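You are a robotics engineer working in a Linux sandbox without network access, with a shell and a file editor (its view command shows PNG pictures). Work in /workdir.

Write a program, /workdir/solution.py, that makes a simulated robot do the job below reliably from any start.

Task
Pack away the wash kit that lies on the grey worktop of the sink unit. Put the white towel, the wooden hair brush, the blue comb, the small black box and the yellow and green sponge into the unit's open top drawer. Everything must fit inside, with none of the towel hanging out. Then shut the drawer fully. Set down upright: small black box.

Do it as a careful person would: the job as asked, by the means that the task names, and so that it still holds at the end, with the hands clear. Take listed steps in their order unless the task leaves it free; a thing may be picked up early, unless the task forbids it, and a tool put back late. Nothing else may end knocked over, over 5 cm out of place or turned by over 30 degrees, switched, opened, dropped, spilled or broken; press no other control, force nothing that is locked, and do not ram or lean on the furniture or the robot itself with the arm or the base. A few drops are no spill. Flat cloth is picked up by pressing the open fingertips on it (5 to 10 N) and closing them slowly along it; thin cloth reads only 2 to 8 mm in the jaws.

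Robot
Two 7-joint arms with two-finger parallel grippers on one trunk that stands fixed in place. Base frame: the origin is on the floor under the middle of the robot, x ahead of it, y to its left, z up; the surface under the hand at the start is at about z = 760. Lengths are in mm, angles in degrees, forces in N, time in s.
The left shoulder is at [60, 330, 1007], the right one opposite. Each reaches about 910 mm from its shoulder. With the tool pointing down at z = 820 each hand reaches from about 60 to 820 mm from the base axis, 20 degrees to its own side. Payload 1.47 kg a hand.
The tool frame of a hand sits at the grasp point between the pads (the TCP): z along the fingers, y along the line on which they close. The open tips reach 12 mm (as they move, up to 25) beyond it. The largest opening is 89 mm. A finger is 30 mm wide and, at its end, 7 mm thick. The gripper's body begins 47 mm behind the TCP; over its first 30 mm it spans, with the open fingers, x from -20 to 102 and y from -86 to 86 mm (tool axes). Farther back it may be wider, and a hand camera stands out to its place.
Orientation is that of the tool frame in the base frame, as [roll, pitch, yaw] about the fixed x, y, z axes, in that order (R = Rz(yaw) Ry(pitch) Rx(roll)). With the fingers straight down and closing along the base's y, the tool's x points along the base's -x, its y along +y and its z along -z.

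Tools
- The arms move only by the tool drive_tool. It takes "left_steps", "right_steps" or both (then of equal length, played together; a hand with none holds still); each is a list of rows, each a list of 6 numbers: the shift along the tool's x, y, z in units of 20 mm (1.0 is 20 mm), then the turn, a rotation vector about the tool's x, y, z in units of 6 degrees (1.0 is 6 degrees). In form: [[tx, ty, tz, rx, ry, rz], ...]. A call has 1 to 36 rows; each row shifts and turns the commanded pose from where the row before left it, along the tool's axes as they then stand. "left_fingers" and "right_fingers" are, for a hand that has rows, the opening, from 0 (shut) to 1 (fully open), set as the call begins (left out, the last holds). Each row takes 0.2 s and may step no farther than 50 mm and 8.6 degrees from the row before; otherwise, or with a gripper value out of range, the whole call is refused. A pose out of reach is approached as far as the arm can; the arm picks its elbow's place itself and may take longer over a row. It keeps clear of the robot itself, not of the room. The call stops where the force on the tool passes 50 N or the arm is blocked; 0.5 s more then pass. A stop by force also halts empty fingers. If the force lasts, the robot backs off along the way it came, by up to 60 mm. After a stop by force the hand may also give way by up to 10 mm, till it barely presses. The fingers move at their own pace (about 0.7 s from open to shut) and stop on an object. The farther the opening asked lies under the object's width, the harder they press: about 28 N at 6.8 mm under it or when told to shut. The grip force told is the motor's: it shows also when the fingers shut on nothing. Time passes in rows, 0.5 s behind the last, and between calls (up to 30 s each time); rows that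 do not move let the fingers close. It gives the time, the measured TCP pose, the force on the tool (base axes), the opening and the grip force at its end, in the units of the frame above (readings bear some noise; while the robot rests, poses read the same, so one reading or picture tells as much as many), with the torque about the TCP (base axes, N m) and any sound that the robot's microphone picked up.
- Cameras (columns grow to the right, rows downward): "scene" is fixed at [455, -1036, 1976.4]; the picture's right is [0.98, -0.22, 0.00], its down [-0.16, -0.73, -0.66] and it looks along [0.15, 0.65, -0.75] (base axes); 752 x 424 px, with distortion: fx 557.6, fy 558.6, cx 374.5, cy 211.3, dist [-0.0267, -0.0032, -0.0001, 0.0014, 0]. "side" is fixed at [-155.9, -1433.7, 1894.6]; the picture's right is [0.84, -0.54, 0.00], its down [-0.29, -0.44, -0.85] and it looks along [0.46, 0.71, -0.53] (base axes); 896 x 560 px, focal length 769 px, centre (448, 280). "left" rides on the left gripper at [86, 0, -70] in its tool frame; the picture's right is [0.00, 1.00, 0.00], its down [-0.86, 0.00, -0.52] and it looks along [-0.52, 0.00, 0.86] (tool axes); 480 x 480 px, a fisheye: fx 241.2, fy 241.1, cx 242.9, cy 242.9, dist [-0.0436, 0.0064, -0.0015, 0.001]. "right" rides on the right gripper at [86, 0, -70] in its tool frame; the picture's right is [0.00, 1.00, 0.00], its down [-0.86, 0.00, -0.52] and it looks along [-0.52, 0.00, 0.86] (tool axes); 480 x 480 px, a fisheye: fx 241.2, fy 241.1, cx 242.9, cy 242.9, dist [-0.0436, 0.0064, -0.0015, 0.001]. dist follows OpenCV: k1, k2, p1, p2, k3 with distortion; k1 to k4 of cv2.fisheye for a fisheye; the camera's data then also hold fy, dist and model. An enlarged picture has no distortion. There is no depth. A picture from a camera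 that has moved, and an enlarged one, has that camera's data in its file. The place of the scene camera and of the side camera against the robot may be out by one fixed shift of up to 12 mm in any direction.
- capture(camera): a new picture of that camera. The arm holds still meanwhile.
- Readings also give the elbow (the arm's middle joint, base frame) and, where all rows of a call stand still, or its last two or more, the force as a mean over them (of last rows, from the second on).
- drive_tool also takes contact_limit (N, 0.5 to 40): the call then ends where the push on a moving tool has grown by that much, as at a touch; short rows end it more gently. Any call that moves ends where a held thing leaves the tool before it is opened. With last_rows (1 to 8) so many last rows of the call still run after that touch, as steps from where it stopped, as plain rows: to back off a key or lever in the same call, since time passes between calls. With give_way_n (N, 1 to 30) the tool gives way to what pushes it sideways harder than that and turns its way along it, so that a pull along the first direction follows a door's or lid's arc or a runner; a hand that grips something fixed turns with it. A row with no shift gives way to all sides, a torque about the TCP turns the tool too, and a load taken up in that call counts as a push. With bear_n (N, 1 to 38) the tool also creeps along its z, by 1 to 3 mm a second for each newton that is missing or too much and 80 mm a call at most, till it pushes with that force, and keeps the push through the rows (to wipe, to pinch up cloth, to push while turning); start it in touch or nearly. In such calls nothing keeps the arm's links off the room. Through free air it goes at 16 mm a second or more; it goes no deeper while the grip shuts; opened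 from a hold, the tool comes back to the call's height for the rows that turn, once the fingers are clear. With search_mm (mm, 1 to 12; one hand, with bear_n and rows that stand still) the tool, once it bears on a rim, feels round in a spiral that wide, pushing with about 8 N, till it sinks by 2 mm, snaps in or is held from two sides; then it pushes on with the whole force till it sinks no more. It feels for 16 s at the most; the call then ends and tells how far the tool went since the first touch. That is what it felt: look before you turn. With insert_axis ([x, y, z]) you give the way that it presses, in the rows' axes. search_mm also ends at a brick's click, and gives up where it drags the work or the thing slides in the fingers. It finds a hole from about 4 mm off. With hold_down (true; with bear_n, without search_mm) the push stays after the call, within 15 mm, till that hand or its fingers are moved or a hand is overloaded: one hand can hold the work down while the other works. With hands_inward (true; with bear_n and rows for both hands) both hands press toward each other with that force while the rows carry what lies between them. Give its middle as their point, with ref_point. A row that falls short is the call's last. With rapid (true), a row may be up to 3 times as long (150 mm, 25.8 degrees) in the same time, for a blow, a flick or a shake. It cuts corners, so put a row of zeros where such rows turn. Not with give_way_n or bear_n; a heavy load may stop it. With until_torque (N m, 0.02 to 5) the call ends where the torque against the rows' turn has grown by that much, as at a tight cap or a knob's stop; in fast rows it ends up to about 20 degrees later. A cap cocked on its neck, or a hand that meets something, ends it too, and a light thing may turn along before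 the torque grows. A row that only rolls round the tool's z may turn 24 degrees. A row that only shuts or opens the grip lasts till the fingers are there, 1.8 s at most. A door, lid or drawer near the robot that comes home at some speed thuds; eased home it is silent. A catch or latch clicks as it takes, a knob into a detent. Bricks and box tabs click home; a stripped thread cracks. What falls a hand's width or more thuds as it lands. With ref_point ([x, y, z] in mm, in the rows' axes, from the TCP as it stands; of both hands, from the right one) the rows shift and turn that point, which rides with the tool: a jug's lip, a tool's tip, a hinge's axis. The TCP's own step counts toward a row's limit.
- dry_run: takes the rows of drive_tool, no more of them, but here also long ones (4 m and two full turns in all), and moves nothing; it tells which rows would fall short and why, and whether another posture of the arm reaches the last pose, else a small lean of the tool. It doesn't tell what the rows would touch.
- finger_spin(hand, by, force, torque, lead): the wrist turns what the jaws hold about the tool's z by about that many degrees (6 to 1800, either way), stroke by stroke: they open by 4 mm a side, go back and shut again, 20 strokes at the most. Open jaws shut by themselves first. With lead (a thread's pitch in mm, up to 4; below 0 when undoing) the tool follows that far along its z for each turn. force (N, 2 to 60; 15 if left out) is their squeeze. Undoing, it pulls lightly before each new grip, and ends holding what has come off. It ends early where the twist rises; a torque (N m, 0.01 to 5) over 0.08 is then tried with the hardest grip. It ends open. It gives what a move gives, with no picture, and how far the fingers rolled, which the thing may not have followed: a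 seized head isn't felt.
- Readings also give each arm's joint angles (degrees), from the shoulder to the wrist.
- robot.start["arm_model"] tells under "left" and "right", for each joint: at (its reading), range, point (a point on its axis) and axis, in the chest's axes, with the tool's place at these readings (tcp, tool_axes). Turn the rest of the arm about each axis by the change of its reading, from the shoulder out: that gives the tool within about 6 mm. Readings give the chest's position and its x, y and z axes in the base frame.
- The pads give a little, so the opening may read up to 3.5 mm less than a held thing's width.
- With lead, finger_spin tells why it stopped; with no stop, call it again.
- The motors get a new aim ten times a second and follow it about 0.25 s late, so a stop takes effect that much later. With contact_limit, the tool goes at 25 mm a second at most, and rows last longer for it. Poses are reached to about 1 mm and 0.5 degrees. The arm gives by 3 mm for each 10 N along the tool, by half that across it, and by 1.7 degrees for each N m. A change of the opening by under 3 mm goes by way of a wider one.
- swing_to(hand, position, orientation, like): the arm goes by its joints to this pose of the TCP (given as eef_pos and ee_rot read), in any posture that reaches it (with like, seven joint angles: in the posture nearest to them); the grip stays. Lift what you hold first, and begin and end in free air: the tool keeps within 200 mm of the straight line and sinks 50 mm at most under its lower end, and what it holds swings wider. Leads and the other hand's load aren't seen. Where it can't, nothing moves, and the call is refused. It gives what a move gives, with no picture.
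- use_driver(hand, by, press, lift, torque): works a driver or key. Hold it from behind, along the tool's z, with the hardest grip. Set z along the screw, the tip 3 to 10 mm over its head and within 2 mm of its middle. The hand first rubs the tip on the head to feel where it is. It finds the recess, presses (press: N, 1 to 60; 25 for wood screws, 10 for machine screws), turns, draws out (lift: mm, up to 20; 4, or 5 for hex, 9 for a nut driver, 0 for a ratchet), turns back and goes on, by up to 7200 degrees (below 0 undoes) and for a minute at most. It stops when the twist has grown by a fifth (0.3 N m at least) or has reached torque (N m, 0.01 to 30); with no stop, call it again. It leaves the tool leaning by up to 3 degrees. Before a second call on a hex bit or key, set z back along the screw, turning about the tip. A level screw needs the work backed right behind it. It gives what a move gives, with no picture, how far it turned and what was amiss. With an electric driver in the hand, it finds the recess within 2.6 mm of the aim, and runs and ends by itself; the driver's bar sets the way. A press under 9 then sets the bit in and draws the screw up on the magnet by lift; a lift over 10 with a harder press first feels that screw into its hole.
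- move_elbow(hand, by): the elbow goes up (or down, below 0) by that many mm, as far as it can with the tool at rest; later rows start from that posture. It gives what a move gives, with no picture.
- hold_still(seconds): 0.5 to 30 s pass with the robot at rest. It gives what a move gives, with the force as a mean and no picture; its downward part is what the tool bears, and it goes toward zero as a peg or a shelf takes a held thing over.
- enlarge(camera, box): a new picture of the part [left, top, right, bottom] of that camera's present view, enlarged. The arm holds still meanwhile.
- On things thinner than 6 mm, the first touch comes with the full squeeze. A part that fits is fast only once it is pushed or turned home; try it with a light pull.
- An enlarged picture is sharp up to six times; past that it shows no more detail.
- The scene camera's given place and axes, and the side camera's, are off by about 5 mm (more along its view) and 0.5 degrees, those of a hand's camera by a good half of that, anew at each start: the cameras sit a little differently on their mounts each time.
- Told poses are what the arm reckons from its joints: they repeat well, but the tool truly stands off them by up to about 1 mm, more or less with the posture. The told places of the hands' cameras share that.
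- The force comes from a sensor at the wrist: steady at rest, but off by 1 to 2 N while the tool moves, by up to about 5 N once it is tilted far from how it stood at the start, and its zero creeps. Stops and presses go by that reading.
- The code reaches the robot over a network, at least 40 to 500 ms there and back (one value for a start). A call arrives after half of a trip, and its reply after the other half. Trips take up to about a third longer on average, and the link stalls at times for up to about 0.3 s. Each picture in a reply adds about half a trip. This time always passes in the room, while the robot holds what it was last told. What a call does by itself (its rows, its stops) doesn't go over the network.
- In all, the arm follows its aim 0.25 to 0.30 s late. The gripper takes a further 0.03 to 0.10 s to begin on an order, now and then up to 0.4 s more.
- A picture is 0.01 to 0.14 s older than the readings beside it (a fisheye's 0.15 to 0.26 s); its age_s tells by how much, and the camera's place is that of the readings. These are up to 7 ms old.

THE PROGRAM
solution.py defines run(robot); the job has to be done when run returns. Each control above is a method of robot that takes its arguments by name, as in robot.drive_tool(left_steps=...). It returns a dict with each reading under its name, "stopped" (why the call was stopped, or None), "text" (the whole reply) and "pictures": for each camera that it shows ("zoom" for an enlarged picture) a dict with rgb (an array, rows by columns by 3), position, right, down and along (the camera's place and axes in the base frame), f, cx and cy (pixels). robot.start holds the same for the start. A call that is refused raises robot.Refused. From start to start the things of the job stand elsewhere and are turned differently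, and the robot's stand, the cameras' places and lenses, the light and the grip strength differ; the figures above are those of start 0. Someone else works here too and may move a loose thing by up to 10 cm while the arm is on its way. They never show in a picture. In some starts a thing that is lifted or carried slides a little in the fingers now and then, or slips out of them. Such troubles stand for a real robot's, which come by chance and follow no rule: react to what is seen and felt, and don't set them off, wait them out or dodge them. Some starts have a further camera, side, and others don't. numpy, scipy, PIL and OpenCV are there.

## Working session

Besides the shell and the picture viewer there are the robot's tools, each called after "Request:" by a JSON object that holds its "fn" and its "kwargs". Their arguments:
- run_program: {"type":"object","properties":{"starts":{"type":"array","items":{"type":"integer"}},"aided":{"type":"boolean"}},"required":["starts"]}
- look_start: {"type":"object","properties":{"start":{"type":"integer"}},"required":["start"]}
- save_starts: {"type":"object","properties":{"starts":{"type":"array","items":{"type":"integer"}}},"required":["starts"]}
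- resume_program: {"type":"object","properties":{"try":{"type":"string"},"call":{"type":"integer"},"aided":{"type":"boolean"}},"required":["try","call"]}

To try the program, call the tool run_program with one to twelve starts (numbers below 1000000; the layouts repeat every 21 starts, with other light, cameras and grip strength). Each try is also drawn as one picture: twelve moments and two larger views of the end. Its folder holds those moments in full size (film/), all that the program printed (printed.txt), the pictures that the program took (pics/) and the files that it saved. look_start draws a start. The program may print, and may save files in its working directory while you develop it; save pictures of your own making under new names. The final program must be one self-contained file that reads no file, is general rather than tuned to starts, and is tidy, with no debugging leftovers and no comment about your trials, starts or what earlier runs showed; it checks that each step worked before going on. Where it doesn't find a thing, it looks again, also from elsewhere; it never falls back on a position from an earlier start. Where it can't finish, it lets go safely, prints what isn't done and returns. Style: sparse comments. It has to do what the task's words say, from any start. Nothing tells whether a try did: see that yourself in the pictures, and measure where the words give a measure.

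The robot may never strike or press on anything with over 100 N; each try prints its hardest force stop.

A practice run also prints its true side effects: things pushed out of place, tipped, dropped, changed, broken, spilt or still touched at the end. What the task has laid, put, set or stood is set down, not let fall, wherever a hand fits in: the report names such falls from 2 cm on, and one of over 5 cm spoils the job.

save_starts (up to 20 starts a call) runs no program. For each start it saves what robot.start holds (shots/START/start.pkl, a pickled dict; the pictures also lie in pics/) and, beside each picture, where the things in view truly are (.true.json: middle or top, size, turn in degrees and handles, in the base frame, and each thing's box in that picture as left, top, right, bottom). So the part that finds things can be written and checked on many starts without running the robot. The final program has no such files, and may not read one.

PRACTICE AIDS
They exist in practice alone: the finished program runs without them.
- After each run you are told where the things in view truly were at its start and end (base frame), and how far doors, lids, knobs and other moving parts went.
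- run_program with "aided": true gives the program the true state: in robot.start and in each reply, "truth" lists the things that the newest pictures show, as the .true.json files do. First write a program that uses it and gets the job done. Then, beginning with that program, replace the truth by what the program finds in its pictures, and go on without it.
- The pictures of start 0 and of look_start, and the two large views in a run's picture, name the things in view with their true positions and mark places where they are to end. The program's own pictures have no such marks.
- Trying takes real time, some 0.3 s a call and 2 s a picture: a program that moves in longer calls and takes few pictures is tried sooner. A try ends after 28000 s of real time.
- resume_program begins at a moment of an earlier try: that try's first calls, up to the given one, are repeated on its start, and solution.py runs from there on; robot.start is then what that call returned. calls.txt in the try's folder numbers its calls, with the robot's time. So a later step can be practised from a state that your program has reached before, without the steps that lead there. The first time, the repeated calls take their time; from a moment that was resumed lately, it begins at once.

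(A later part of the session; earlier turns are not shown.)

Request:
{"fn": "run_program", "kwargs": {"starts": [218,239,210,223,222,213,203,204,205,206,207,209]}}

```text
start 218: the program ran to its end; ended at 374 s after 190 calls; force stops 0; side effects: none; picture: runs/037_start218/film.png
truly, at the start (base frame, mm): white neck towel middle [898.0, 196.0, 913.0], its own corners [[708.0, 151.0, 920.0], [826.0, 22.0, 913.0], [1072.0, 246.0, 920.0], [954.0, 374.0, 913.0]], 100% lying open; top wash unit drawer inside top [581.0, 43.0, 760.0], turned -45.0 degrees; wooden hair brush middle [711.0, 291.0, 928.0], turned -165.0 degrees; comb middle [581.0, 381.0, 912.0], turned 179.0 degrees; sponge middle [598.0, 175.0, 926.0]; small black box middle [791.0, 428.0, 930.0], turned 13.0 degrees; top wash unit drawer middle [535.0, -2.0, 780.0], slid to 350.0 (shut 0.0, open 475.0)
truly, at the end (base frame, mm): white neck towel middle [891.0, 328.0, 779.0], its own corners [[765.0, 324.0, 762.0], [848.0, 237.0, 762.0], [944.0, 349.0, 762.0], [841.0, 308.0, 762.0]], 31% lying open; wooden hair brush middle [751.0, 146.0, 778.0], turned 133.0 degrees; comb middle [809.0, 200.0, 761.0], turned 135.0 degrees; sponge middle [705.0, 305.0, 776.0]; small black box middle [672.0, 230.0, 779.0], turned -45.0 degrees; top wash unit drawer middle [782.0, 245.0, 780.0], slid to 0.0 (shut 0.0, open 475.0); second wash unit drawer middle [782.0, 245.0, 636.0], slid to 0.0 (shut 0.0, open 475.0)
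truly, parts that move: top wash unit drawer slides from 0 (shut) to 475 (open) mm: 350 at the start, -0 to 350 on the way, 0 at the end; second wash unit drawer slides from 0 (shut) to 475 (open) mm: 0 at the start, 0 to 0 on the way, 0 at the end; third wash unit drawer slides from 0 (shut) to 475 (open) mm: 0 at the start, 0 to 0 on the way, 0 at the end; right wash unit sink cupboard door turns from 0 (shut) to 94 (open) degrees: 0 at the start, 0 to 0 on the way, 0 at the end
The wash kit is packed and the drawer is shut.

start 239: the program ran to its end; ended at 459 s after 206 calls; force stops 0; side effects: none; picture: runs/037_start239/film.png
truly, at the start (base frame, mm): white neck towel middle [898.0, 196.0, 913.0], its own corners [[708.0, 151.0, 920.0], [826.0, 22.0, 913.0], [1072.0, 246.0, 920.0], [954.0, 374.0, 913.0]], 100% lying open; top wash unit drawer inside top [581.0, 43.0, 760.0], turned -45.0 degrees; wooden hair brush middle [711.0, 291.0, 928.0], turned -165.0 degrees; comb middle [581.0, 381.0, 912.0], turned 179.0 degrees; sponge middle [598.0, 175.0, 926.0]; small black box middle [791.0, 428.0, 930.0], turned 13.0 degrees; top wash unit drawer middle [535.0, -2.0, 780.0], slid to 350.0 (shut 0.0, open 475.0)
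truly, at the end (base frame, mm): white neck towel middle [894.0, 324.0, 780.0], its own corners [[775.0, 348.0, 762.0], [837.0, 240.0, 762.0], [948.0, 347.0, 762.0], [854.0, 298.0, 762.0]], 31% lying open; wooden hair brush middle [752.0, 144.0, 778.0], turned 132.0 degrees; comb middle [809.0, 200.0, 761.0], turned 135.0 degrees; sponge middle [713.0, 310.0, 776.0]; small black box middle [677.0, 237.0, 779.0], turned -45.0 degrees; top wash unit drawer middle [782.0, 245.0, 780.0], slid to 0.0 (shut 0.0, open 475.0); second wash unit drawer middle [782.0, 245.0, 636.0], slid to 0.0 (shut 0.0, open 475.0)
truly, parts that move: top wash unit drawer slides from 0 (shut) to 475 (open) mm: 350 at the start, -0 to 350 on the way, 0 at the end; second wash unit drawer slides from 0 (shut) to 475 (open) mm: 0 at the start, 0 to 0 on the way, 0 at the end; third wash unit drawer slides from 0 (shut) to 475 (open) mm: 0 at the start, 0 to 0 on the way, 0 at the end; tap lever turns from 0 (shut) to 40 (open) degrees: -0 at the start, -0 to -0 on the way, -0 at the end; tap spout turns from 0 (shut) to 60 (open) degrees: 0 at the start, 0 to 0 on the way, 0 at the end; right wash unit sink cupboard door turns from 0 (shut) to 94 (open) degrees: 0 at the start, 0 to 0 on the way, 0 at the end
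The wash kit is packed and the drawer is shut.

start 210: the program ran to its end; ended at 421 s after 256 calls; force stops 0; side effects: none; picture: runs/037_start210/film.png
truly, at the start (base frame, mm): white neck towel middle [874.0, -497.0, 913.0], its own corners [[707.0, -394.0, 920.0], [699.0, -569.0, 913.0], [1031.0, -585.0, 920.0], [1039.0, -411.0, 913.0]], 100% lying open; top wash unit drawer inside top [541.0, -380.0, 760.0], turned -90.0 degrees; wooden hair brush middle [802.0, -318.0, 928.0], turned -159.0 degrees; comb middle [786.0, -240.0, 912.0], turned 180.0 degrees; sponge middle [892.0, -163.0, 926.0]; small black box middle [871.0, -57.0, 930.0], turned -128.0 degrees; top wash unit drawer middle [476.0, -380.0, 780.0], slid to 350.0 (shut 0.0, open 475.0)
truly, at the end (base frame, mm): white neck towel middle [917.0, -396.0, 783.0], its own corners [[843.0, -347.0, 763.0], [841.0, -468.0, 768.0], [922.0, -462.0, 763.0], [910.0, -329.0, 762.0]], 29% lying open; wooden hair brush middle [736.0, -433.0, 778.0], turned -90.0 degrees; comb middle [814.0, -433.0, 761.0], turned 90.0 degrees; sponge middle [813.0, -286.0, 776.0]; small black box middle [737.0, -269.0, 779.0], turned -90.0 degrees; top wash unit drawer middle [826.0, -380.0, 780.0], slid to 0.0 (shut 0.0, open 475.0); second wash unit drawer middle [826.0, -380.0, 636.0], slid to 0.0 (shut 0.0, open 475.0)
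truly, parts that move: top wash unit drawer slides from 0 (shut) to 475 (open) mm: 350 at the start, -0 to 350 on the way, 0 at the end; second wash unit drawer slides from 0 (shut) to 475 (open) mm: 0 at the start, 0 to 0 on the way, 0 at the end; third wash unit drawer slides from 0 (shut) to 475 (open) mm: 0 at the start, 0 to 0 on the way, 0 at the end; tap lever turns from 0 (shut) to 40 (open) degrees: -0 at the start, -0 to -0 on the way, -0 at the end; tap spout turns from 0 (shut) to 60 (open) degrees: 0 at the start, 0 to 0 on the way, 0 at the end
The wash kit is packed and the drawer is shut.

start 223: the program ran to its end; ended at 410 s after 242 calls; force stops 0; side effects: none; picture: runs/037_start223/film.png
truly, at the start (base frame, mm): white neck towel middle [924.0, -497.0, 913.0], its own corners [[757.0, -394.0, 920.0], [749.0, -569.0, 913.0], [1081.0, -585.0, 920.0], [1089.0, -411.0, 913.0]], 100% lying open; top wash unit drawer inside top [591.0, -380.0, 760.0], turned -90.0 degrees; wooden hair brush middle [688.0, -347.0, 928.0], turned 88.0 degrees; comb middle [819.0, -198.0, 912.0], turned -9.0 degrees; sponge middle [730.0, -71.0, 926.0]; small black box middle [872.0, -366.0, 930.0], turned -140.0 degrees; top wash unit drawer middle [526.0, -380.0, 780.0], slid to 350.0 (shut 0.0, open 475.0)
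truly, at the end (base frame, mm): white neck towel middle [964.0, -375.0, 782.0], its own corners [[908.0, -341.0, 765.0], [925.0, -408.0, 772.0], [980.0, -433.0, 762.0], [918.0, -300.0, 762.0]], 25% lying open; wooden hair brush middle [787.0, -428.0, 778.0], turned 89.0 degrees; comb middle [864.0, -434.0, 761.0], turned 91.0 degrees; sponge middle [863.0, -286.0, 776.0]; small black box middle [786.0, -283.0, 779.0], turned 90.0 degrees; top wash unit drawer middle [876.0, -380.0, 780.0], slid to 0.0 (shut 0.0, open 475.0); second wash unit drawer middle [876.0, -380.0, 636.0], slid to 0.0 (shut 0.0, open 475.0)
truly, parts that move: top wash unit drawer slides from 0 (shut) to 475 (open) mm: 350 at the start, -0 to 350 on the way, 0 at the end; second wash unit drawer slides from 0 (shut) to 475 (open) mm: 0 at the start, 0 to 0 on the way, 0 at the end; third wash unit drawer slides from 0 (shut) to 475 (open) mm: 0 at the start, 0 to 0 on the way, 0 at the end
The wash kit is packed and the drawer is shut.

start 222: the program ran to its end; ended at 411 s after 262 calls; force stops 0; side effects: sponge was dropped, not set down; sponge was let fall 6 cm into its place; picture: runs/037_start222/film.png
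truly, at the start (base frame, mm): white neck towel middle [874.0, -497.0, 913.0], its own corners [[707.0, -394.0, 920.0], [699.0, -569.0, 913.0], [1031.0, -585.0, 920.0], [1039.0, -411.0, 913.0]], 100% lying open; top wash unit drawer inside top [541.0, -380.0, 760.0], turned -90.0 degrees; wooden hair brush middle [644.0, -456.0, 928.0], turned 85.0 degrees; comb middle [719.0, -235.0, 912.0], turned -15.0 degrees; sponge middle [669.0, -125.0, 926.0]; small black box middle [883.0, -330.0, 930.0], turned 169.0 degrees; top wash unit drawer middle [476.0, -380.0, 780.0], slid to 350.0 (shut 0.0, open 475.0)
truly, at the end (base frame, mm): white neck towel middle [544.0, -367.0, 781.0], its own corners [[487.0, -352.0, 767.0], [527.0, -486.0, 762.0], [618.0, -396.0, 768.0], [491.0, -349.0, 763.0]], 31% lying open; top wash unit drawer inside top [541.0, -380.0, 760.0], turned -90.0 degrees; wooden hair brush middle [385.0, -427.0, 778.0], turned 89.0 degrees; comb middle [442.0, -422.0, 761.0], turned 89.0 degrees; sponge middle [599.0, -260.0, 776.0]; small black box middle [386.0, -270.0, 779.0], turned -90.0 degrees; top wash unit drawer middle [477.0, -380.0, 780.0], slid to 350.0 (shut 0.0, open 475.0)
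truly, parts that move: top wash unit drawer slides from 0 (shut) to 475 (open) mm: 350 at the start, 350 to 350 on the way, 350 at the end; second wash unit drawer slides from 0 (shut) to 475 (open) mm: 0 at the start, 0 to 0 on the way, 0 at the end; third wash unit drawer slides from 0 (shut) to 475 (open) mm: 0 at the start, 0 to 0 on the way, 0 at the end
Not done: the sponge is not packed; the drawer is not shut

start 213: the program ran to its end; ended at 309 s after 185 calls; force stops 0; side effects: none; picture: runs/037_start213/film.png
truly, at the start (base frame, mm): white neck towel middle [597.0, 924.0, 913.0], its own corners [[494.0, 757.0, 920.0], [669.0, 749.0, 913.0], [684.0, 1081.0, 920.0], [511.0, 1089.0, 913.0]], 100% lying open; top wash unit drawer inside top [480.0, 591.0, 760.0], turned 0.0 degrees; wooden hair brush middle [421.0, 841.0, 928.0], turned 77.0 degrees; comb middle [295.0, 888.0, 912.0], turned 93.0 degrees; sponge middle [189.0, 807.0, 926.0]; small black box middle [209.0, 682.0, 930.0], turned 58.0 degrees; top wash unit drawer middle [480.0, 527.0, 780.0], slid to 350.0 (shut 0.0, open 475.0)
truly, at the end (base frame, mm): white neck towel middle [478.0, 1000.0, 780.0], its own corners [[517.0, 898.0, 773.0], [493.0, 971.0, 770.0], [481.0, 1048.0, 762.0], [460.0, 969.0, 762.0]], 31% lying open; wooden hair brush middle [531.0, 785.0, 778.0], turned 2.0 degrees; comb middle [532.0, 865.0, 761.0], turned 0.0 degrees; sponge middle [388.0, 866.0, 776.0]; small black box middle [363.0, 777.0, 779.0], turned 0.0 degrees; top wash unit drawer middle [480.0, 877.0, 780.0], slid to 0.0 (shut 0.0, open 475.0); second wash unit drawer middle [480.0, 877.0, 636.0], slid to 0.0 (shut 0.0, open 475.0)
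truly, parts that move: top wash unit drawer slides from 0 (shut) to 475 (open) mm: 350 at the start, -0 to 350 on the way, 0 at the end; second wash unit drawer slides from 0 (shut) to 475 (open) mm: 0 at the start, 0 to 0 on the way, 0 at the end; third wash unit drawer slides from 0 (shut) to 475 (open) mm: 0 at the start, 0 to 0 on the way, 0 at the end
The wash kit is packed and the drawer is shut.

start 203: the program ran to its end; ended at 365 s after 175 calls; force stops 0; side effects: none; picture: runs/037_start203/film.png
truly, at the start (base frame, mm): white neck towel middle [898.0, 196.0, 913.0], its own corners [[708.0, 151.0, 920.0], [826.0, 22.0, 913.0], [1072.0, 246.0, 920.0], [954.0, 374.0, 913.0]], 100% lying open; top wash unit drawer inside top [581.0, 43.0, 760.0], turned -45.0 degrees; wooden hair brush middle [709.0, 303.0, 928.0], turned 135.0 degrees; comb middle [576.0, 236.0, 912.0], turned 30.0 degrees; sponge middle [450.0, 301.0, 926.0]; small black box middle [510.0, 445.0, 930.0], turned -100.0 degrees; top wash unit drawer middle [535.0, -2.0, 780.0], slid to 350.0 (shut 0.0, open 475.0)
truly, at the end (base frame, mm): white neck towel middle [881.0, 333.0, 780.0], its own corners [[774.0, 268.0, 762.0], [874.0, 277.0, 765.0], [920.0, 373.0, 762.0], [869.0, 303.0, 762.0]], 29% lying open; wooden hair brush middle [751.0, 147.0, 778.0], turned 132.0 degrees; comb middle [811.0, 200.0, 761.0], turned -44.0 degrees; sponge middle [706.0, 306.0, 776.0]; small black box middle [649.0, 252.0, 779.0], turned 135.0 degrees; top wash unit drawer middle [782.0, 245.0, 780.0], slid to 0.0 (shut 0.0, open 475.0); second wash unit drawer middle [782.0, 245.0, 636.0], slid to 0.0 (shut 0.0, open 475.0)
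truly, parts that move: top wash unit drawer slides from 0 (shut) to 475 (open) mm: 350 at the start, -0 to 350 on the way, 0 at the end; second wash unit drawer slides from 0 (shut) to 475 (open) mm: 0 at the start, 0 to 0 on the way, 0 at the end; third wash unit drawer slides from 0 (shut) to 475 (open) mm: 0 at the start, 0 to 0 on the way, 0 at the end; tap lever turns from 0 (shut) to 40 (open) degrees: -0 at the start, -0 to -0 on the way, -0 at the end; tap spout turns from 0 (shut) to 60 (open) degrees: 0 at the start, 0 to 0 on the way, 0 at the end; right wash unit sink cupboard door turns from 0 (shut) to 94 (open) degrees: 0 at the start, 0 to 0 on the way, 0 at the end
The wash kit is packed and the drawer is shut.

start 204: the program ran to its end; ended at 348 s after 184 calls; force stops 0; side effects: none; picture: runs/037_start204/film.png
truly, at the start (base frame, mm): white neck towel middle [898.0, 196.0, 913.0], its own corners [[708.0, 151.0, 920.0], [826.0, 22.0, 913.0], [1072.0, 246.0, 920.0], [954.0, 374.0, 913.0]], 100% lying open; top wash unit drawer inside top [581.0, 43.0, 760.0], turned -45.0 degrees; wooden hair brush middle [745.0, 370.0, 928.0], turned -124.0 degrees; comb middle [648.0, 96.0, 912.0], turned 111.0 degrees; sponge middle [509.0, 412.0, 926.0]; small black box middle [694.0, 241.0, 930.0], turned 124.0 degrees; top wash unit drawer middle [535.0, -2.0, 780.0], slid to 350.0 (shut 0.0, open 475.0)
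truly, at the end (base frame, mm): white neck towel middle [883.0, 332.0, 779.0], its own corners [[777.0, 264.0, 762.0], [880.0, 295.0, 763.0], [924.0, 367.0, 762.0], [872.0, 306.0, 762.0]], 29% lying open; wooden hair brush middle [749.0, 143.0, 778.0], turned 106.0 degrees; comb middle [826.0, 215.0, 765.0], turned 134.0 degrees; sponge middle [707.0, 307.0, 776.0]; small black box middle [647.0, 254.0, 779.0], turned 45.0 degrees; top wash unit drawer middle [783.0, 245.0, 780.0], slid to 0.0 (shut 0.0, open 475.0); second wash unit drawer middle [783.0, 245.0, 636.0], slid to 0.0 (shut 0.0, open 475.0)
truly, parts that move: top wash unit drawer slides from 0 (shut) to 475 (open) mm: 350 at the start, -0 to 350 on the way, 0 at the end; second wash unit drawer slides from 0 (shut) to 475 (open) mm: 0 at the start, 0 to 0 on the way, 0 at the end; third wash unit drawer slides from 0 (shut) to 475 (open) mm: 0 at the start, 0 to 0 on the way, 0 at the end; tap lever turns from 0 (shut) to 40 (open) degrees: -0 at the start, -0 to -0 on the way, -0 at the end; tap spout turns from 0 (shut) to 60 (open) degrees: 0 at the start, 0 to 0 on the way, 0 at the end; right wash unit sink cupboard door turns from 0 (shut) to 94 (open) degrees: 0 at the start, 0 to 0 on the way, 0 at the end
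The wash kit is packed and the drawer is shut.

start 205: the program ran to its end; ended at 337 s after 183 calls; force stops 0; side effects: none; picture: runs/037_start205/film.png
truly, at the start (base frame, mm): white neck towel middle [898.0, 196.0, 913.0], its own corners [[708.0, 151.0, 920.0], [826.0, 22.0, 913.0], [1072.0, 246.0, 920.0], [954.0, 374.0, 913.0]], 100% lying open; top wash unit drawer inside top [581.0, 43.0, 760.0], turned -45.0 degrees; wooden hair brush middle [764.0, 343.0, 928.0], turned 171.0 degrees; comb middle [656.0, 86.0, 912.0], turned -33.0 degrees; sponge middle [439.0, 316.0, 926.0]; small black box middle [633.0, 261.0, 930.0], turned -38.0 degrees; top wash unit drawer middle [535.0, -2.0, 780.0], slid to 350.0 (shut 0.0, open 475.0)
truly, at the end (base frame, mm): white neck towel middle [880.0, 321.0, 777.0], its own corners [[758.0, 350.0, 781.0], [858.0, 260.0, 767.0], [945.0, 318.0, 762.0], [809.0, 326.0, 763.0]], 36% lying open; wooden hair brush middle [748.0, 141.0, 778.0], turned 102.0 degrees; comb middle [791.0, 232.0, 761.0], turned -43.0 degrees; sponge middle [715.0, 311.0, 778.0]; small black box middle [649.0, 253.0, 779.0], turned -45.0 degrees; top wash unit drawer middle [782.0, 245.0, 780.0], slid to -0.0 (shut 0.0, open 475.0); second wash unit drawer middle [782.0, 245.0, 636.0], slid to 0.0 (shut 0.0, open 475.0)
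truly, parts that move: top wash unit drawer slides from 0 (shut) to 475 (open) mm: 350 at the start, -0 to 350 on the way, -0 at the end; second wash unit drawer slides from 0 (shut) to 475 (open) mm: 0 at the start, 0 to 0 on the way, 0 at the end; third wash unit drawer slides from 0 (shut) to 475 (open) mm: 0 at the start, 0 to 0 on the way, 0 at the end; right wash unit sink cupboard door turns from 0 (shut) to 94 (open) degrees: 0 at the start, 0 to 0 on the way, 0 at the end
The wash kit is packed and the drawer is shut.

start 206: the program ran to its end; ended at 356 s after 198 calls; force stops 0; side effects: none; picture: runs/037_start206/film.png
truly, at the start (base frame, mm): white neck towel middle [898.0, 196.0, 913.0], its own corners [[708.0, 151.0, 920.0], [826.0, 22.0, 913.0], [1072.0, 246.0, 920.0], [954.0, 374.0, 913.0]], 100% lying open; top wash unit drawer inside top [581.0, 43.0, 760.0], turned -45.0 degrees; wooden hair brush middle [732.0, 262.0, 928.0], turned 53.0 degrees; comb middle [591.0, 294.0, 912.0], turned -138.0 degrees; sponge middle [549.0, 441.0, 926.0]; small black box middle [783.0, 440.0, 930.0], turned 78.0 degrees; top wash unit drawer middle [535.0, -2.0, 780.0], slid to 350.0 (shut 0.0, open 475.0)
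truly, at the end (base frame, mm): white neck towel middle [892.0, 309.0, 778.0], its own corners [[780.0, 365.0, 775.0], [865.0, 265.0, 771.0], [943.0, 304.0, 762.0], [836.0, 317.0, 762.0]], 32% lying open; wooden hair brush middle [750.0, 138.0, 778.0], turned -16.0 degrees; comb middle [804.0, 206.0, 761.0], turned 135.0 degrees; sponge middle [707.0, 305.0, 776.0]; small black box middle [647.0, 252.0, 779.0], turned 44.0 degrees; top wash unit drawer middle [783.0, 245.0, 780.0], slid to 0.0 (shut 0.0, open 475.0); second wash unit drawer middle [783.0, 245.0, 636.0], slid to 0.0 (shut 0.0, open 475.0)
truly, parts that move: top wash unit drawer slides from 0 (shut) to 475 (open) mm: 350 at the start, -0 to 350 on the way, 0 at the end; second wash unit drawer slides from 0 (shut) to 475 (open) mm: 0 at the start, 0 to 0 on the way, 0 at the end; third wash unit drawer slides from 0 (shut) to 475 (open) mm: 0 at the start, 0 to 0 on the way, 0 at the end; tap lever turns from 0 (shut) to 40 (open) degrees: -0 at the start, -0 to -0 on the way, -0 at the end; tap spout turns from 0 (shut) to 60 (open) degrees: 0 at the start, 0 to 0 on the way, 0 at the end; right wash unit sink cupboard door turns from 0 (shut) to 94 (open) degrees: 0 at the start, 0 to 0 on the way, 0 at the end
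The wash kit is packed and the drawer is shut.

start 207: the program ran to its end; ended at 366 s after 168 calls; force stops 0; side effects: none; picture: runs/037_start207/film.png
truly, at the start (base frame, mm): white neck towel middle [898.0, 196.0, 913.0], its own corners [[708.0, 151.0, 920.0], [826.0, 22.0, 913.0], [1072.0, 246.0, 920.0], [954.0, 374.0, 913.0]], 100% lying open; top wash unit drawer inside top [581.0, 43.0, 760.0], turned -45.0 degrees; wooden hair brush middle [655.0, 219.0, 928.0], turned -103.0 degrees; comb middle [738.0, 420.0, 912.0], turned 39.0 degrees; sponge middle [484.0, 302.0, 926.0]; small black box middle [560.0, 341.0, 930.0], turned -13.0 degrees; top wash unit drawer middle [535.0, -2.0, 780.0], slid to 350.0 (shut 0.0, open 475.0)
truly, at the end (base frame, mm): white neck towel middle [887.0, 326.0, 780.0], its own corners [[795.0, 243.0, 761.0], [873.0, 278.0, 762.0], [929.0, 363.0, 762.0], [864.0, 293.0, 762.0]], 27% lying open; wooden hair brush middle [753.0, 148.0, 778.0], turned 136.0 degrees; comb middle [815.0, 201.0, 764.0], turned -45.0 degrees; sponge middle [707.0, 305.0, 776.0]; small black box middle [649.0, 254.0, 779.0], turned -45.0 degrees; top wash unit drawer middle [782.0, 245.0, 780.0], slid to -0.0 (shut 0.0, open 475.0); second wash unit drawer middle [782.0, 245.0, 636.0], slid to 0.0 (shut 0.0, open 475.0)
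truly, parts that move: top wash unit drawer slides from 0 (shut) to 475 (open) mm: 350 at the start, -0 to 350 on the way, -0 at the end; second wash unit drawer slides from 0 (shut) to 475 (open) mm: 0 at the start, 0 to 0 on the way, 0 at the end; third wash unit drawer slides from 0 (shut) to 475 (open) mm: 0 at the start, 0 to 0 on the way, 0 at the end; right wash unit sink cupboard door turns from 0 (shut) to 94 (open) degrees: 0 at the start, 0 to 0 on the way, 0 at the end
The wash kit is packed and the drawer is shut.

start 209: the program ran to its end; ended at 318 s after 168 calls; force stops 0; side effects: none; picture: runs/037_start209/film.png
truly, at the start (base frame, mm): white neck towel middle [898.0, 196.0, 913.0], its own corners [[708.0, 151.0, 920.0], [826.0, 22.0, 913.0], [1072.0, 246.0, 920.0], [954.0, 374.0, 913.0]], 100% lying open; top wash unit drawer inside top [581.0, 43.0, 760.0], turned -45.0 degrees; wooden hair brush middle [732.0, 264.0, 928.0], turned -128.0 degrees; comb middle [554.0, 214.0, 912.0], turned -135.0 degrees; sponge middle [459.0, 315.0, 926.0]; small black box middle [525.0, 424.0, 930.0], turned 158.0 degrees; top wash unit drawer middle [535.0, -2.0, 780.0], slid to 350.0 (shut 0.0, open 475.0)
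truly, at the end (base frame, mm): white neck towel middle [891.0, 323.0, 779.0], its own corners [[775.0, 343.0, 767.0], [877.0, 203.0, 762.0], [935.0, 359.0, 762.0], [864.0, 288.0, 762.0]], 34% lying open; wooden hair brush middle [748.0, 138.0, 778.0], turned 106.0 degrees; comb middle [796.0, 226.0, 761.0], turned 135.0 degrees; sponge middle [713.0, 310.0, 778.0]; small black box middle [647.0, 252.0, 779.0], turned 135.0 degrees; top wash unit drawer middle [782.0, 245.0, 780.0], slid to -0.0 (shut 0.0, open 475.0); second wash unit drawer middle [782.0, 245.0, 636.0], slid to 0.0 (shut 0.0, open 475.0)
truly, parts that move: top wash unit drawer slides from 0 (shut) to 475 (open) mm: 350 at the start, -0 to 350 on the way, -0 at the end; second wash unit drawer slides from 0 (shut) to 475 (open) mm: 0 at the start, 0 to 0 on the way, 0 at the end; third wash unit drawer slides from 0 (shut) to 475 (open) mm: 0 at the start, 0 to 0 on the way, 0 at the end; tap lever turns from 0 (shut) to 40 (open) degrees: -0 at the start, -0 to -0 on the way, -0 at the end; tap spout turns from 0 (shut) to 60 (open) degrees: 0 at the start, 0 to 0 on the way, 0 at the end; right wash unit sink cupboard door turns from 0 (shut) to 94 (open) degrees: 0 at the start, 0 to 0 on the way, 0 at the end
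The wash kit is packed and the drawer is shut.
```

```bash
cd /workdir/dev; ./L 37.222 175 | awk '$1>270' | grep -v elbow
```

```text
272.8 seen#30 box(-191 109 3.7) e2.9 | sponge(91 255 21) e1.4
275.9 move sponge (91 255 936 21 0.0 0.0) 86 12 (-113 94 786 90 0.0 0.0) 5
285.2 grip sponge (0.5 0.3 2.1 0.1 0.1 0.0) 41 9.4 (-0.5 -0.6 4.2)
291.6 carried (-113 94 824 90 -0.3 0.3) 40 9.4 (-0.3 -0.0 0.4) None
295.8 lower 2.2 (-1.0 -0.1 3.3) 41 stopped in row 8 (right hand): the force on the tool changed by as muc
298.8 seen#32 box(-190 108 179) e3.5
305.8 seen#33 
309.6 seen#34 brush(-181 -4.7 86) e4.4 | box(-193 110 180) e2.2
315.2 seen#35 
319.0 seen#36 
324.1 seen#37 
328.7 seen#38 
332.0 seen#39 brush(-193 -3.1 93) e4.2 | comb(-147 -36 91) e3.4
337.3 seen#40 brush(-193 -3.4 92) e3.5 | comb(-138 -51 90) e2.6 | box(-194 109 1.1) e1.6
341.9 heap 26 ((-104 -106) (52 149)) False
341.9 seen#41 brush(-188 -4.3 88) e3.3 | comb(-138 -46 91) e4.6 | box(-194 110 180) e1.9
347.2 seen#42 
351.1 seen#43 brush(-191 -4.5 91)! e3.2 | comb(-139 -45 91) e4.7 | box(-193 110 1.0) e2.2
356.6 seen#44 
359.5 seen#45 
364.8 seen#46 
369.4 seen#47 
372.4 seen#48 brush(-193 -3.7 93) e4.4
377.1 seen#49 brush(-193 -5.2 91) e3.5 | comb(-136 -49 89) e2.6 | box(-193 109 1.5) e1.7
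382.1 seen#50 
386.2 seen#51 brush(-180 -4.7 85) e4.3 | box(-193 110 0.2) e2.4
391.4 seen#52 
394.2 seen#53 
399.3 seen#54 
403.8 seen#55 
407.1 seen#56 brush(-193 -3.2 93) e4.3 | comb(-142 -41 92) e4.5
411.2 seen#57 brush(-193 -5.1 92) e3.5 | comb(-136 -49 89) e2.7 | box(-193 109 1.5) e1.7
```

View /workdir/runs/037_start222/film.png

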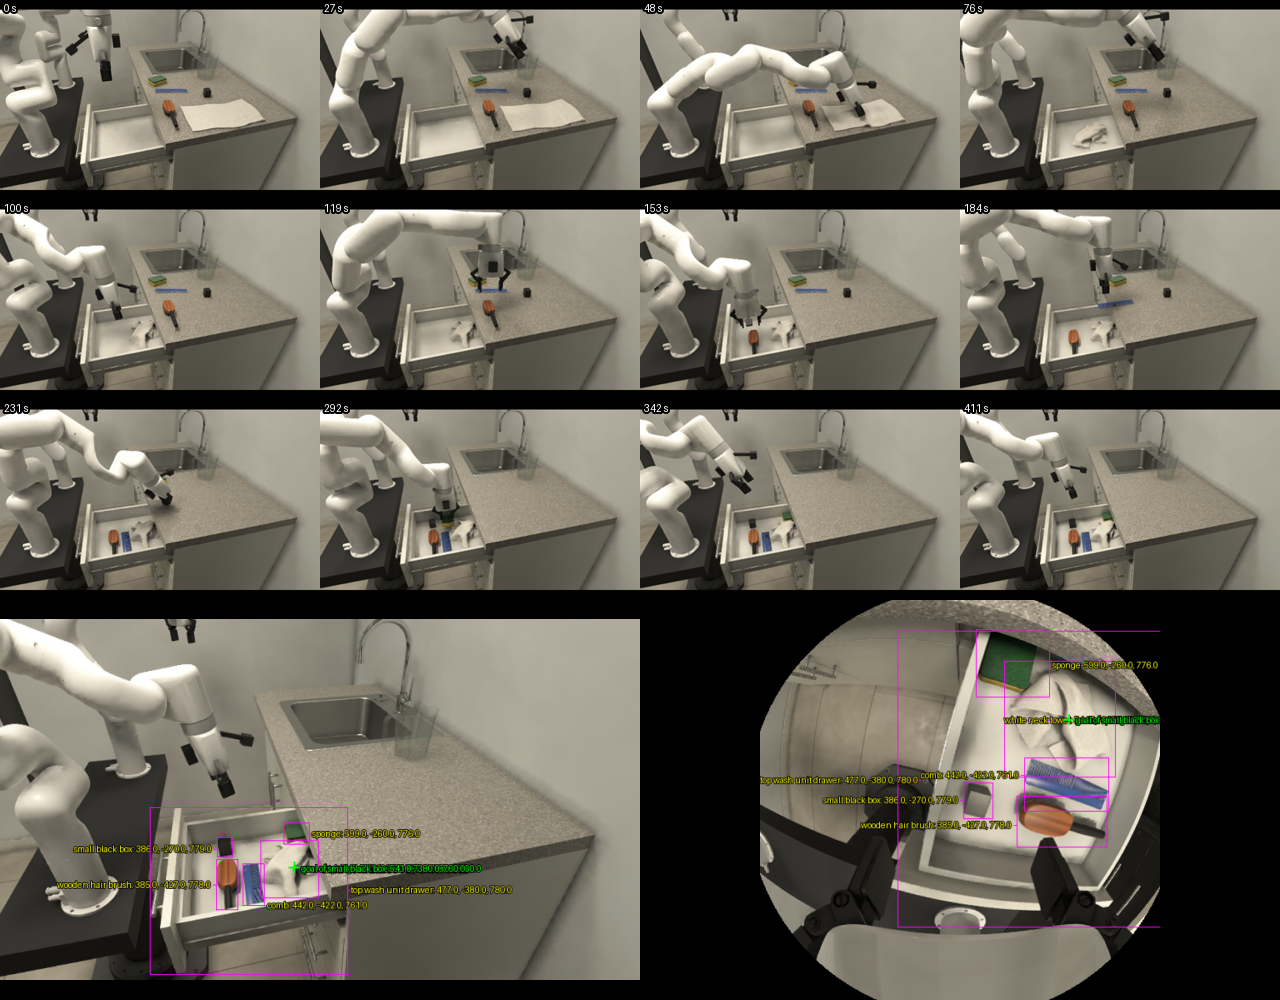

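```bash
cd /workdir/dev; grep -E " (28[0-9]|29[0-9]|30[0-5])\.[0-9] s" ../runs/037_start222/calls.txt; ls ../runs/037_start222/film; python3 runlib.py 37.222 3 30 31 32 33 34 40; cat debug.py | head -70
```

```text
169 281.4 s drive_tool
170 283.0 s drive_tool
171 283.1 s capture
172 285.2 s drive_tool
173 286.4 s drive_tool
174 291.6 s drive_tool
175 293.6 s drive_tool
176 295.8 s drive_tool
177 296.8 s drive_tool
178 298.8 s drive_tool
179 298.9 s capture
180 302.4 s move_elbow
181 302.5 s dry_run
182 305.8 s drive_tool
183 305.8 s capture
00_0s.png
01_27s.png
02_48s.png
03_76s.png
04_100s.png
05_119s.png
06_153s.png
07_184s.png
08_231s.png
09_292s.png
10_342s.png
11_411s.png


import pickle as _pickle
_JOB = None
def _fmt(x):
    if isinstance(x, (float, np.floating)): return "%.0f" % x if abs(x) >= 10 else "%.1f" % x
    if isinstance(x, (list, tuple, np.ndarray)): return "(" + " ".join(_fmt(y) for y in x) + ")"
    return str(x)
def log(*a):
    print("%5.1f" % _JOB.arms.reading.get("clock", 0), *map(_fmt, a), file=open("log.txt", "a"))
_PICS = []
def log_start(job):
    global _JOB
    _JOB = job
    take = job.arms.picture
    def picture(camera, box=None):
        view = take(camera, box)
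        u = job.arms.unit
        _PICS.append(dict(camera=camera, width=job.arms.width(camera) if camera in SHOULDER else None, clock=job.arms.reading.get("clock"),
                          unit=u and (u.x, u.y, u.yaw, u.pull, u.mounts), truth=getattr(job.arms, "shot", {}).get("truth")))
        _pickle.dump(_PICS, open("pics.pkl", "wb"))
        return view
    job.arms.picture = picture
    drive, last = job.arms.drive, [350.0]
    def slid(reply):
        for t in reply.get("truth") or []:
            if t["name"] == "top wash unit drawer" and abs(t["now"] - last[0]) > 0.3:
                last[0] = t["now"]; log("DRAWER", "%.1f" % t["now"])
    def driven(hand, rows, width=None, **options):
        stopped = drive(hand, rows, width, **options)
        r = job.arms.reading
        if job.arms.unit: log("drive", len(rows), job.arms.measured(hand), job.arms.force(hand), r[hand + "_joint angles"], job.arms.unit.point(r[hand + "_elbow"]), r.get("sound") or "")
        slid(r)
        return stopped
    job.arms.drive = driven
    def picture2(camera, box=None):
        view = picture(camera, box); slid(job.arms.shot); return view
    job.arms.picture = picture2
_NAMES = {'brush': 'wooden hair brush', 'comb': 'comb', 'box': 'small black box', 'sponge': 'sponge'}
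def log_seen(job, seen):
    T = {t["name"]: t for t in getattr(job.arms, "shot", {}).get("truth") or []}
    out = []
    for n, f in seen.items():
        s = "%s%s%s e%.1f" % (n, _fmt([*f.place, f.yaw]), "" if f.stands else "!", f.error)
        t = T.get(_NAMES[n])
        if t:
            c = job.arms.unit.point(t["centre"])
            if n == "sponge":
                k = np.array(t["corners"])[:, :2]; y = bearing(max((k[1] - k[0], k[2] - k[1]), key=np.linalg.norm))
            else: y = t["yaw"] + (90 if n == "box" else 0)
            y -= job.arms.unit.yaw
            d = f.place - c[:2] - (45.5 * heading(y) if n == "brush" else 0)
            s += " d(%.0f %.0f %.0f)" % (*d, wrap(f.yaw - y, {"brush": 360, "box": 90}.get(n, 180)))
        out.append(s)
    log("seen#%d" % len(_PICS), " | ".join(out))
def log_held(job, move, thing):
    if "truth" not in job.arms.robot.start or not job.holds(move, thing): return
    job.arms.picture(move.hand)
    t = [t for t in job.arms.shot["truth"] if t["name"] == _NAMES[thing.name]]
    if not t: return log("held ?", thing.name)
    p = job.arms.measured(move.hand); t = t[0]
    was = (thing.world(np.array([-45.5 * (thing.name == "brush"), 0, thing.size[2] / 2])) - move.grasp[:3]) @ tool_axes(move.grasp)
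    log("held", thing.name, (job.arms.unit.point(t["centre"]) - p[:3]) @ tool_axes(p) - was, "tilt", t.get("tilt"))
```

View /workdir/pics/m.png

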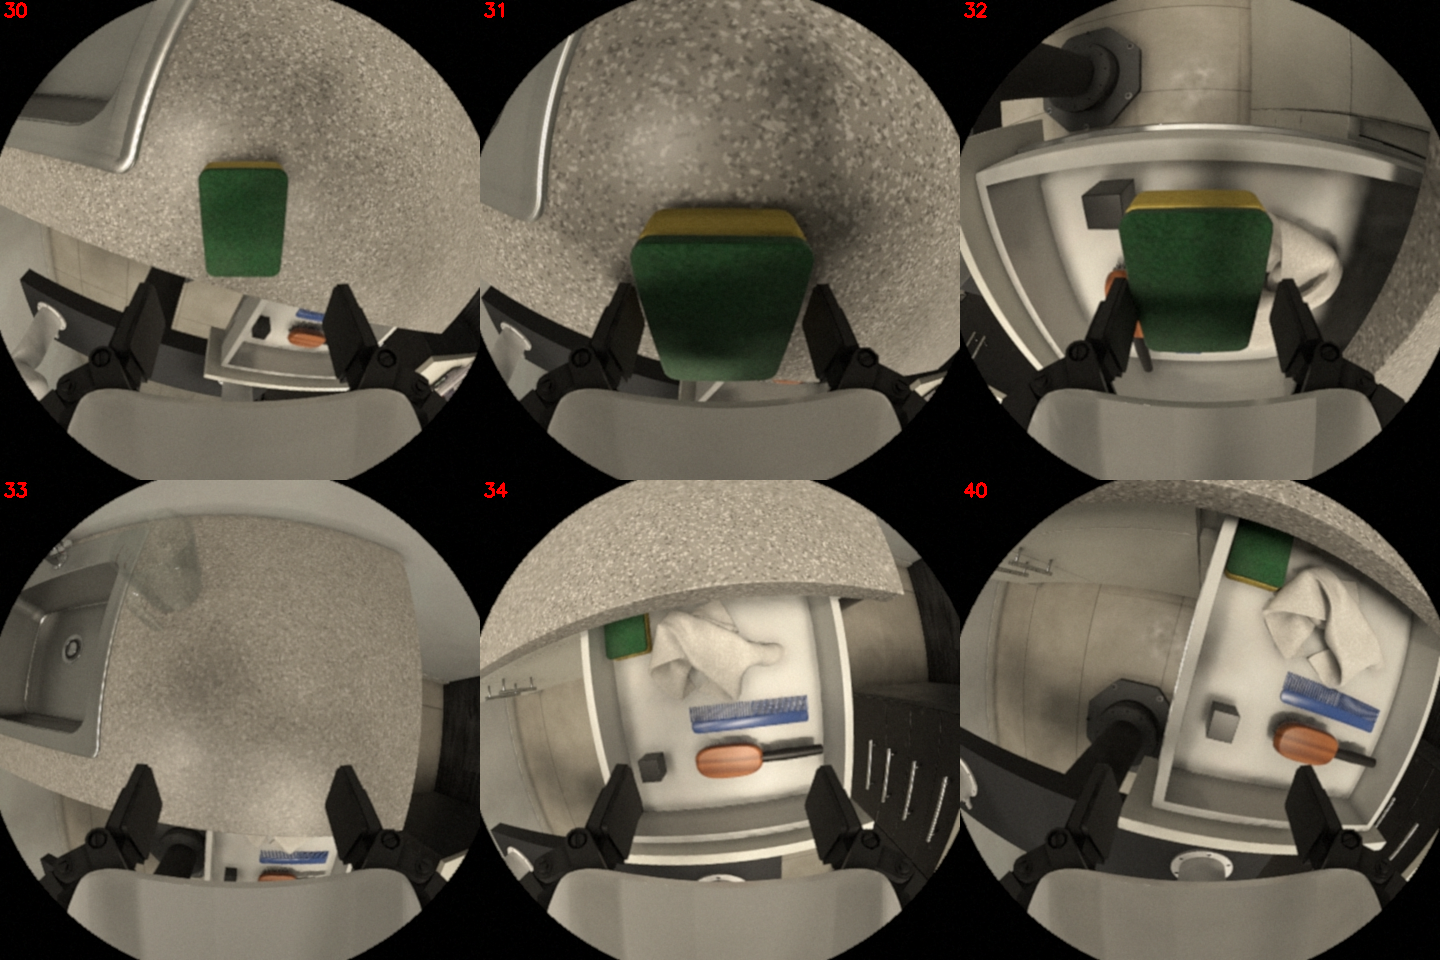

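```bash
cd /workdir; cat > solution.py <<'E'
import numpy as np
from PIL import Image
def run(robot):
    n=[0]
    def show(r,tag):
        p=robot.capture(camera="right"); Image.fromarray(np.asarray(p["pictures"]["right"]["rgb"])[...,:3]).save(f"my{n[0]}.png"); n[0]+=1
        t=[t for t in p["truth"] if t["name"]=="sponge"]
        print(tag,r["right_eef_pos"],r["right_gripper_width"],r["right_gripper_force"],r["right_contact_force"],t and t[0]["centre"],t and t[0].get("corners"))
    Z=[0]*6
    show(robot.start,"start")
    show(robot.drive_tool(right_steps=[Z],right_fingers=73/88.8),"open73")
    show(robot.drive_tool(right_steps=[[0,0,-0.5,0,0,0],Z]),"up10")
    show(robot.drive_tool(right_steps=[[0,0,-0.5,0,0,0],Z]),"up20")
    show(robot.drive_tool(right_steps=[[0,0,-1,0,0,0],Z]),"up40")
    show(robot.hold_still(seconds=2),"wait")
E
```

```text
(no output)
```

Request:
{"fn": "resume_program", "kwargs": {"try": "037_start222", "call": 176, "aided": true}}

```text
start 222: the program ran to its end; ended at 304 s after 11 calls; force stops 0; side effects: sponge is still touched; picture: runs/038_start222/film.png
truly, at the start (base frame, mm): white neck towel middle [874.0, -497.0, 913.0], its own corners [[707.0, -394.0, 920.0], [699.0, -569.0, 913.0], [1031.0, -585.0, 920.0], [1039.0, -411.0, 913.0]], 100% lying open; top wash unit drawer inside top [541.0, -380.0, 760.0], turned -90.0 degrees; wooden hair brush middle [644.0, -456.0, 928.0], turned 85.0 degrees; comb middle [719.0, -235.0, 912.0], turned -15.0 degrees; sponge middle [669.0, -125.0, 926.0]; small black box middle [883.0, -330.0, 930.0], turned 169.0 degrees; top wash unit drawer middle [476.0, -380.0, 780.0], slid to 350.0 (shut 0.0, open 475.0)
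truly, at the end (base frame, mm): white neck towel middle [544.0, -367.0, 781.0], its own corners [[487.0, -352.0, 767.0], [527.0, -486.0, 762.0], [618.0, -396.0, 768.0], [491.0, -349.0, 763.0]], 31% lying open; top wash unit drawer inside top [541.0, -380.0, 760.0], turned -90.0 degrees; wooden hair brush middle [385.0, -427.0, 778.0], turned 89.0 degrees; comb middle [442.0, -422.0, 761.0], turned 89.0 degrees; sponge middle [460.0, -285.0, 799.0]; small black box middle [386.0, -270.0, 779.0], turned -90.0 degrees; top wash unit drawer middle [477.0, -380.0, 780.0], slid to 350.0 (shut 0.0, open 475.0); second wash unit drawer middle [826.0, -380.0, 636.0], slid to 0.0 (shut 0.0, open 475.0)
truly, parts that move: top wash unit drawer slides from 0 (shut) to 475 (open) mm: 350 at the start, 350 to 350 on the way, 350 at the end; second wash unit drawer slides from 0 (shut) to 475 (open) mm: 0 at the start, 0 to 0 on the way, 0 at the end; third wash unit drawer slides from 0 (shut) to 475 (open) mm: 0 at the start, 0 to 0 on the way, 0 at the end
start [464.8, -287.1, 788.2] 40.7 9.6 [-1.0, -0.1, 3.3] [465.0, -286.0, 777.0] [[435.0, -330.0, 764.0], [495.0, -330.0, 770.0], [495.0, -244.0, 788.0], [434.0, -244.0, 763.0]]
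open73 [463.8, -287.0, 787.2] 72.9 0.0 [-0.2, 0.0, 0.5] [461.0, -285.0, 780.0] [[430.0, -330.0, 790.0], [493.0, -330.0, 774.0], [492.0, -240.0, 770.0], [429.0, -240.0, 787.0]]
up10 [463.7, -287.3, 797.7] 72.9 0.0 [0.0, -0.2, 0.4] [461.0, -285.0, 780.0] [[430.0, -330.0, 790.0], [493.0, -330.0, 774.0], [492.0, -240.0, 770.0], [429.0, -240.0, 787.0]]
up20 [463.9, -287.3, 807.6] 72.9 0.1 [-0.1, -0.5, 0.2] [461.0, -285.0, 782.0] [[430.0, -329.0, 792.0], [493.0, -330.0, 774.0], [493.0, -240.0, 772.0], [430.0, -240.0, 790.0]]
up40 [464.3, -287.6, 827.9] 72.9 0.1 [0.0, -0.2, 0.3] [460.0, -285.0, 799.0] [[430.0, -330.0, 812.0], [490.0, -330.0, 787.0], [490.0, -240.0, 811.0], [430.0, -240.0, 811.0]]
wait [464.2, -287.5, 827.7] 72.9 0.0 [-0.2, 0.0, 0.2] [460.0, -285.0, 799.0] [[430.0, -330.0, 812.0], [490.0, -330.0, 787.0], [491.0, -241.0, 786.0], [430.0, -240.0, 810.0]]
```

```bash
cd /workdir; python3 - <<'E'
from PIL import Image
ims=[Image.open(f'runs/038_start222/my{i}.png').crop((100,140,380,420)).resize((480,480),Image.LANCZOS) for i in range(6)]
m=Image.new('RGB',(1440,960))
for i,x in enumerate(ims): m.paste(x,(i%3*480,i//3*480))
m.save('pics/m.png')
E
```

```text
(no output)
```

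View /workdir/pics/m.png

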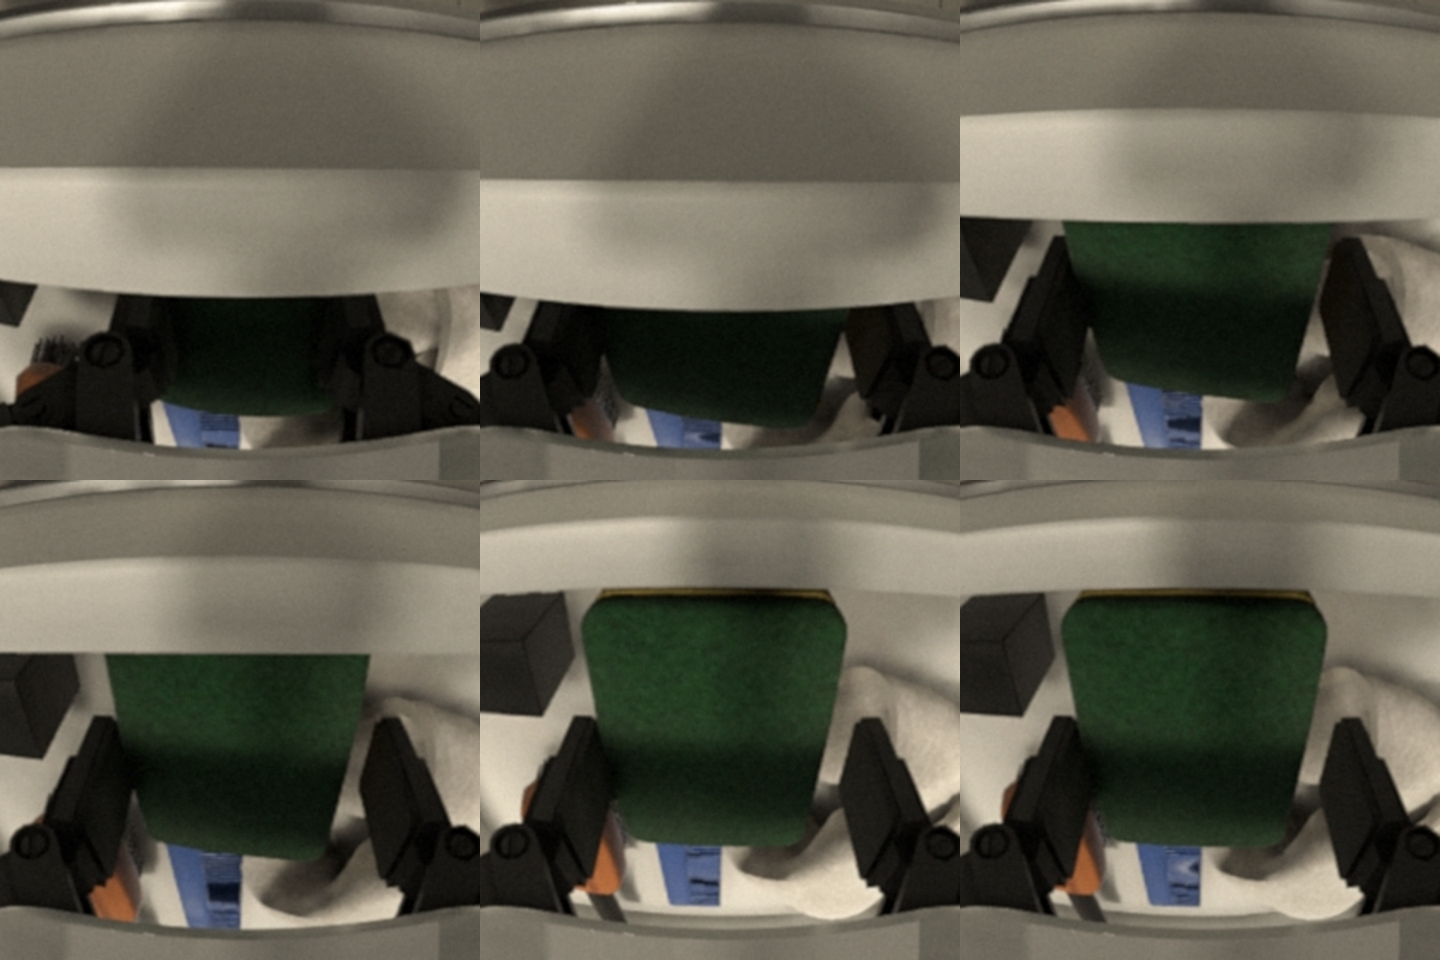

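```bash
cd /workdir; cat > /tmp/head.py <<'E'
import numpy as np
from PIL import Image
Z=[0]*6
class T:
    def __init__(s,robot): s.r=robot; s.n=0
    def show(s,r,tag):
        p=s.r.capture(camera="right"); Image.fromarray(np.asarray(p["pictures"]["right"]["rgb"])[...,:3]).save(f"my{s.n}.png"); s.n+=1
        t=[t for t in p["truth"] if t["name"]=="sponge"]
        print(tag,r["right_eef_pos"],r["right_gripper_width"],r["right_contact_force"],t and t[0]["centre"])
    def d(s,tag,rows,w=None,**k):
        if w is not None: k["right_fingers"]=w/88.8
        s.show(s.r.drive_tool(right_steps=rows,**k),tag)
E
cat /tmp/head.py > solution.py; cat >> solution.py <<'E'
def run(robot):
    t=T(robot)
    t.d("open88",[Z],88.8)
    t.d("up40",[[0,0,-1,0,0,0]]*2+[Z])
    t.d("down40",[[0,0,0.5,0,0,0]]*4+[Z])
    t.d("close58",[Z],58)
    t.d("open80",[Z],80)
    t.d("up40",[[0,0,-1,0,0,0]]*2+[Z])
    t.d("down40",[[0,0,0.5,0,0,0]]*4+[Z])
    t.d("x-30",[[-0.5,0,0,0,0,0]]*3+[Z])
    t.d("x+30",[[0.5,0,0,0,0,0]]*3+[Z])
    t.d("up40",[[0,0,-1,0,0,0]]*2+[Z])
E
```

```text
(no output)
```

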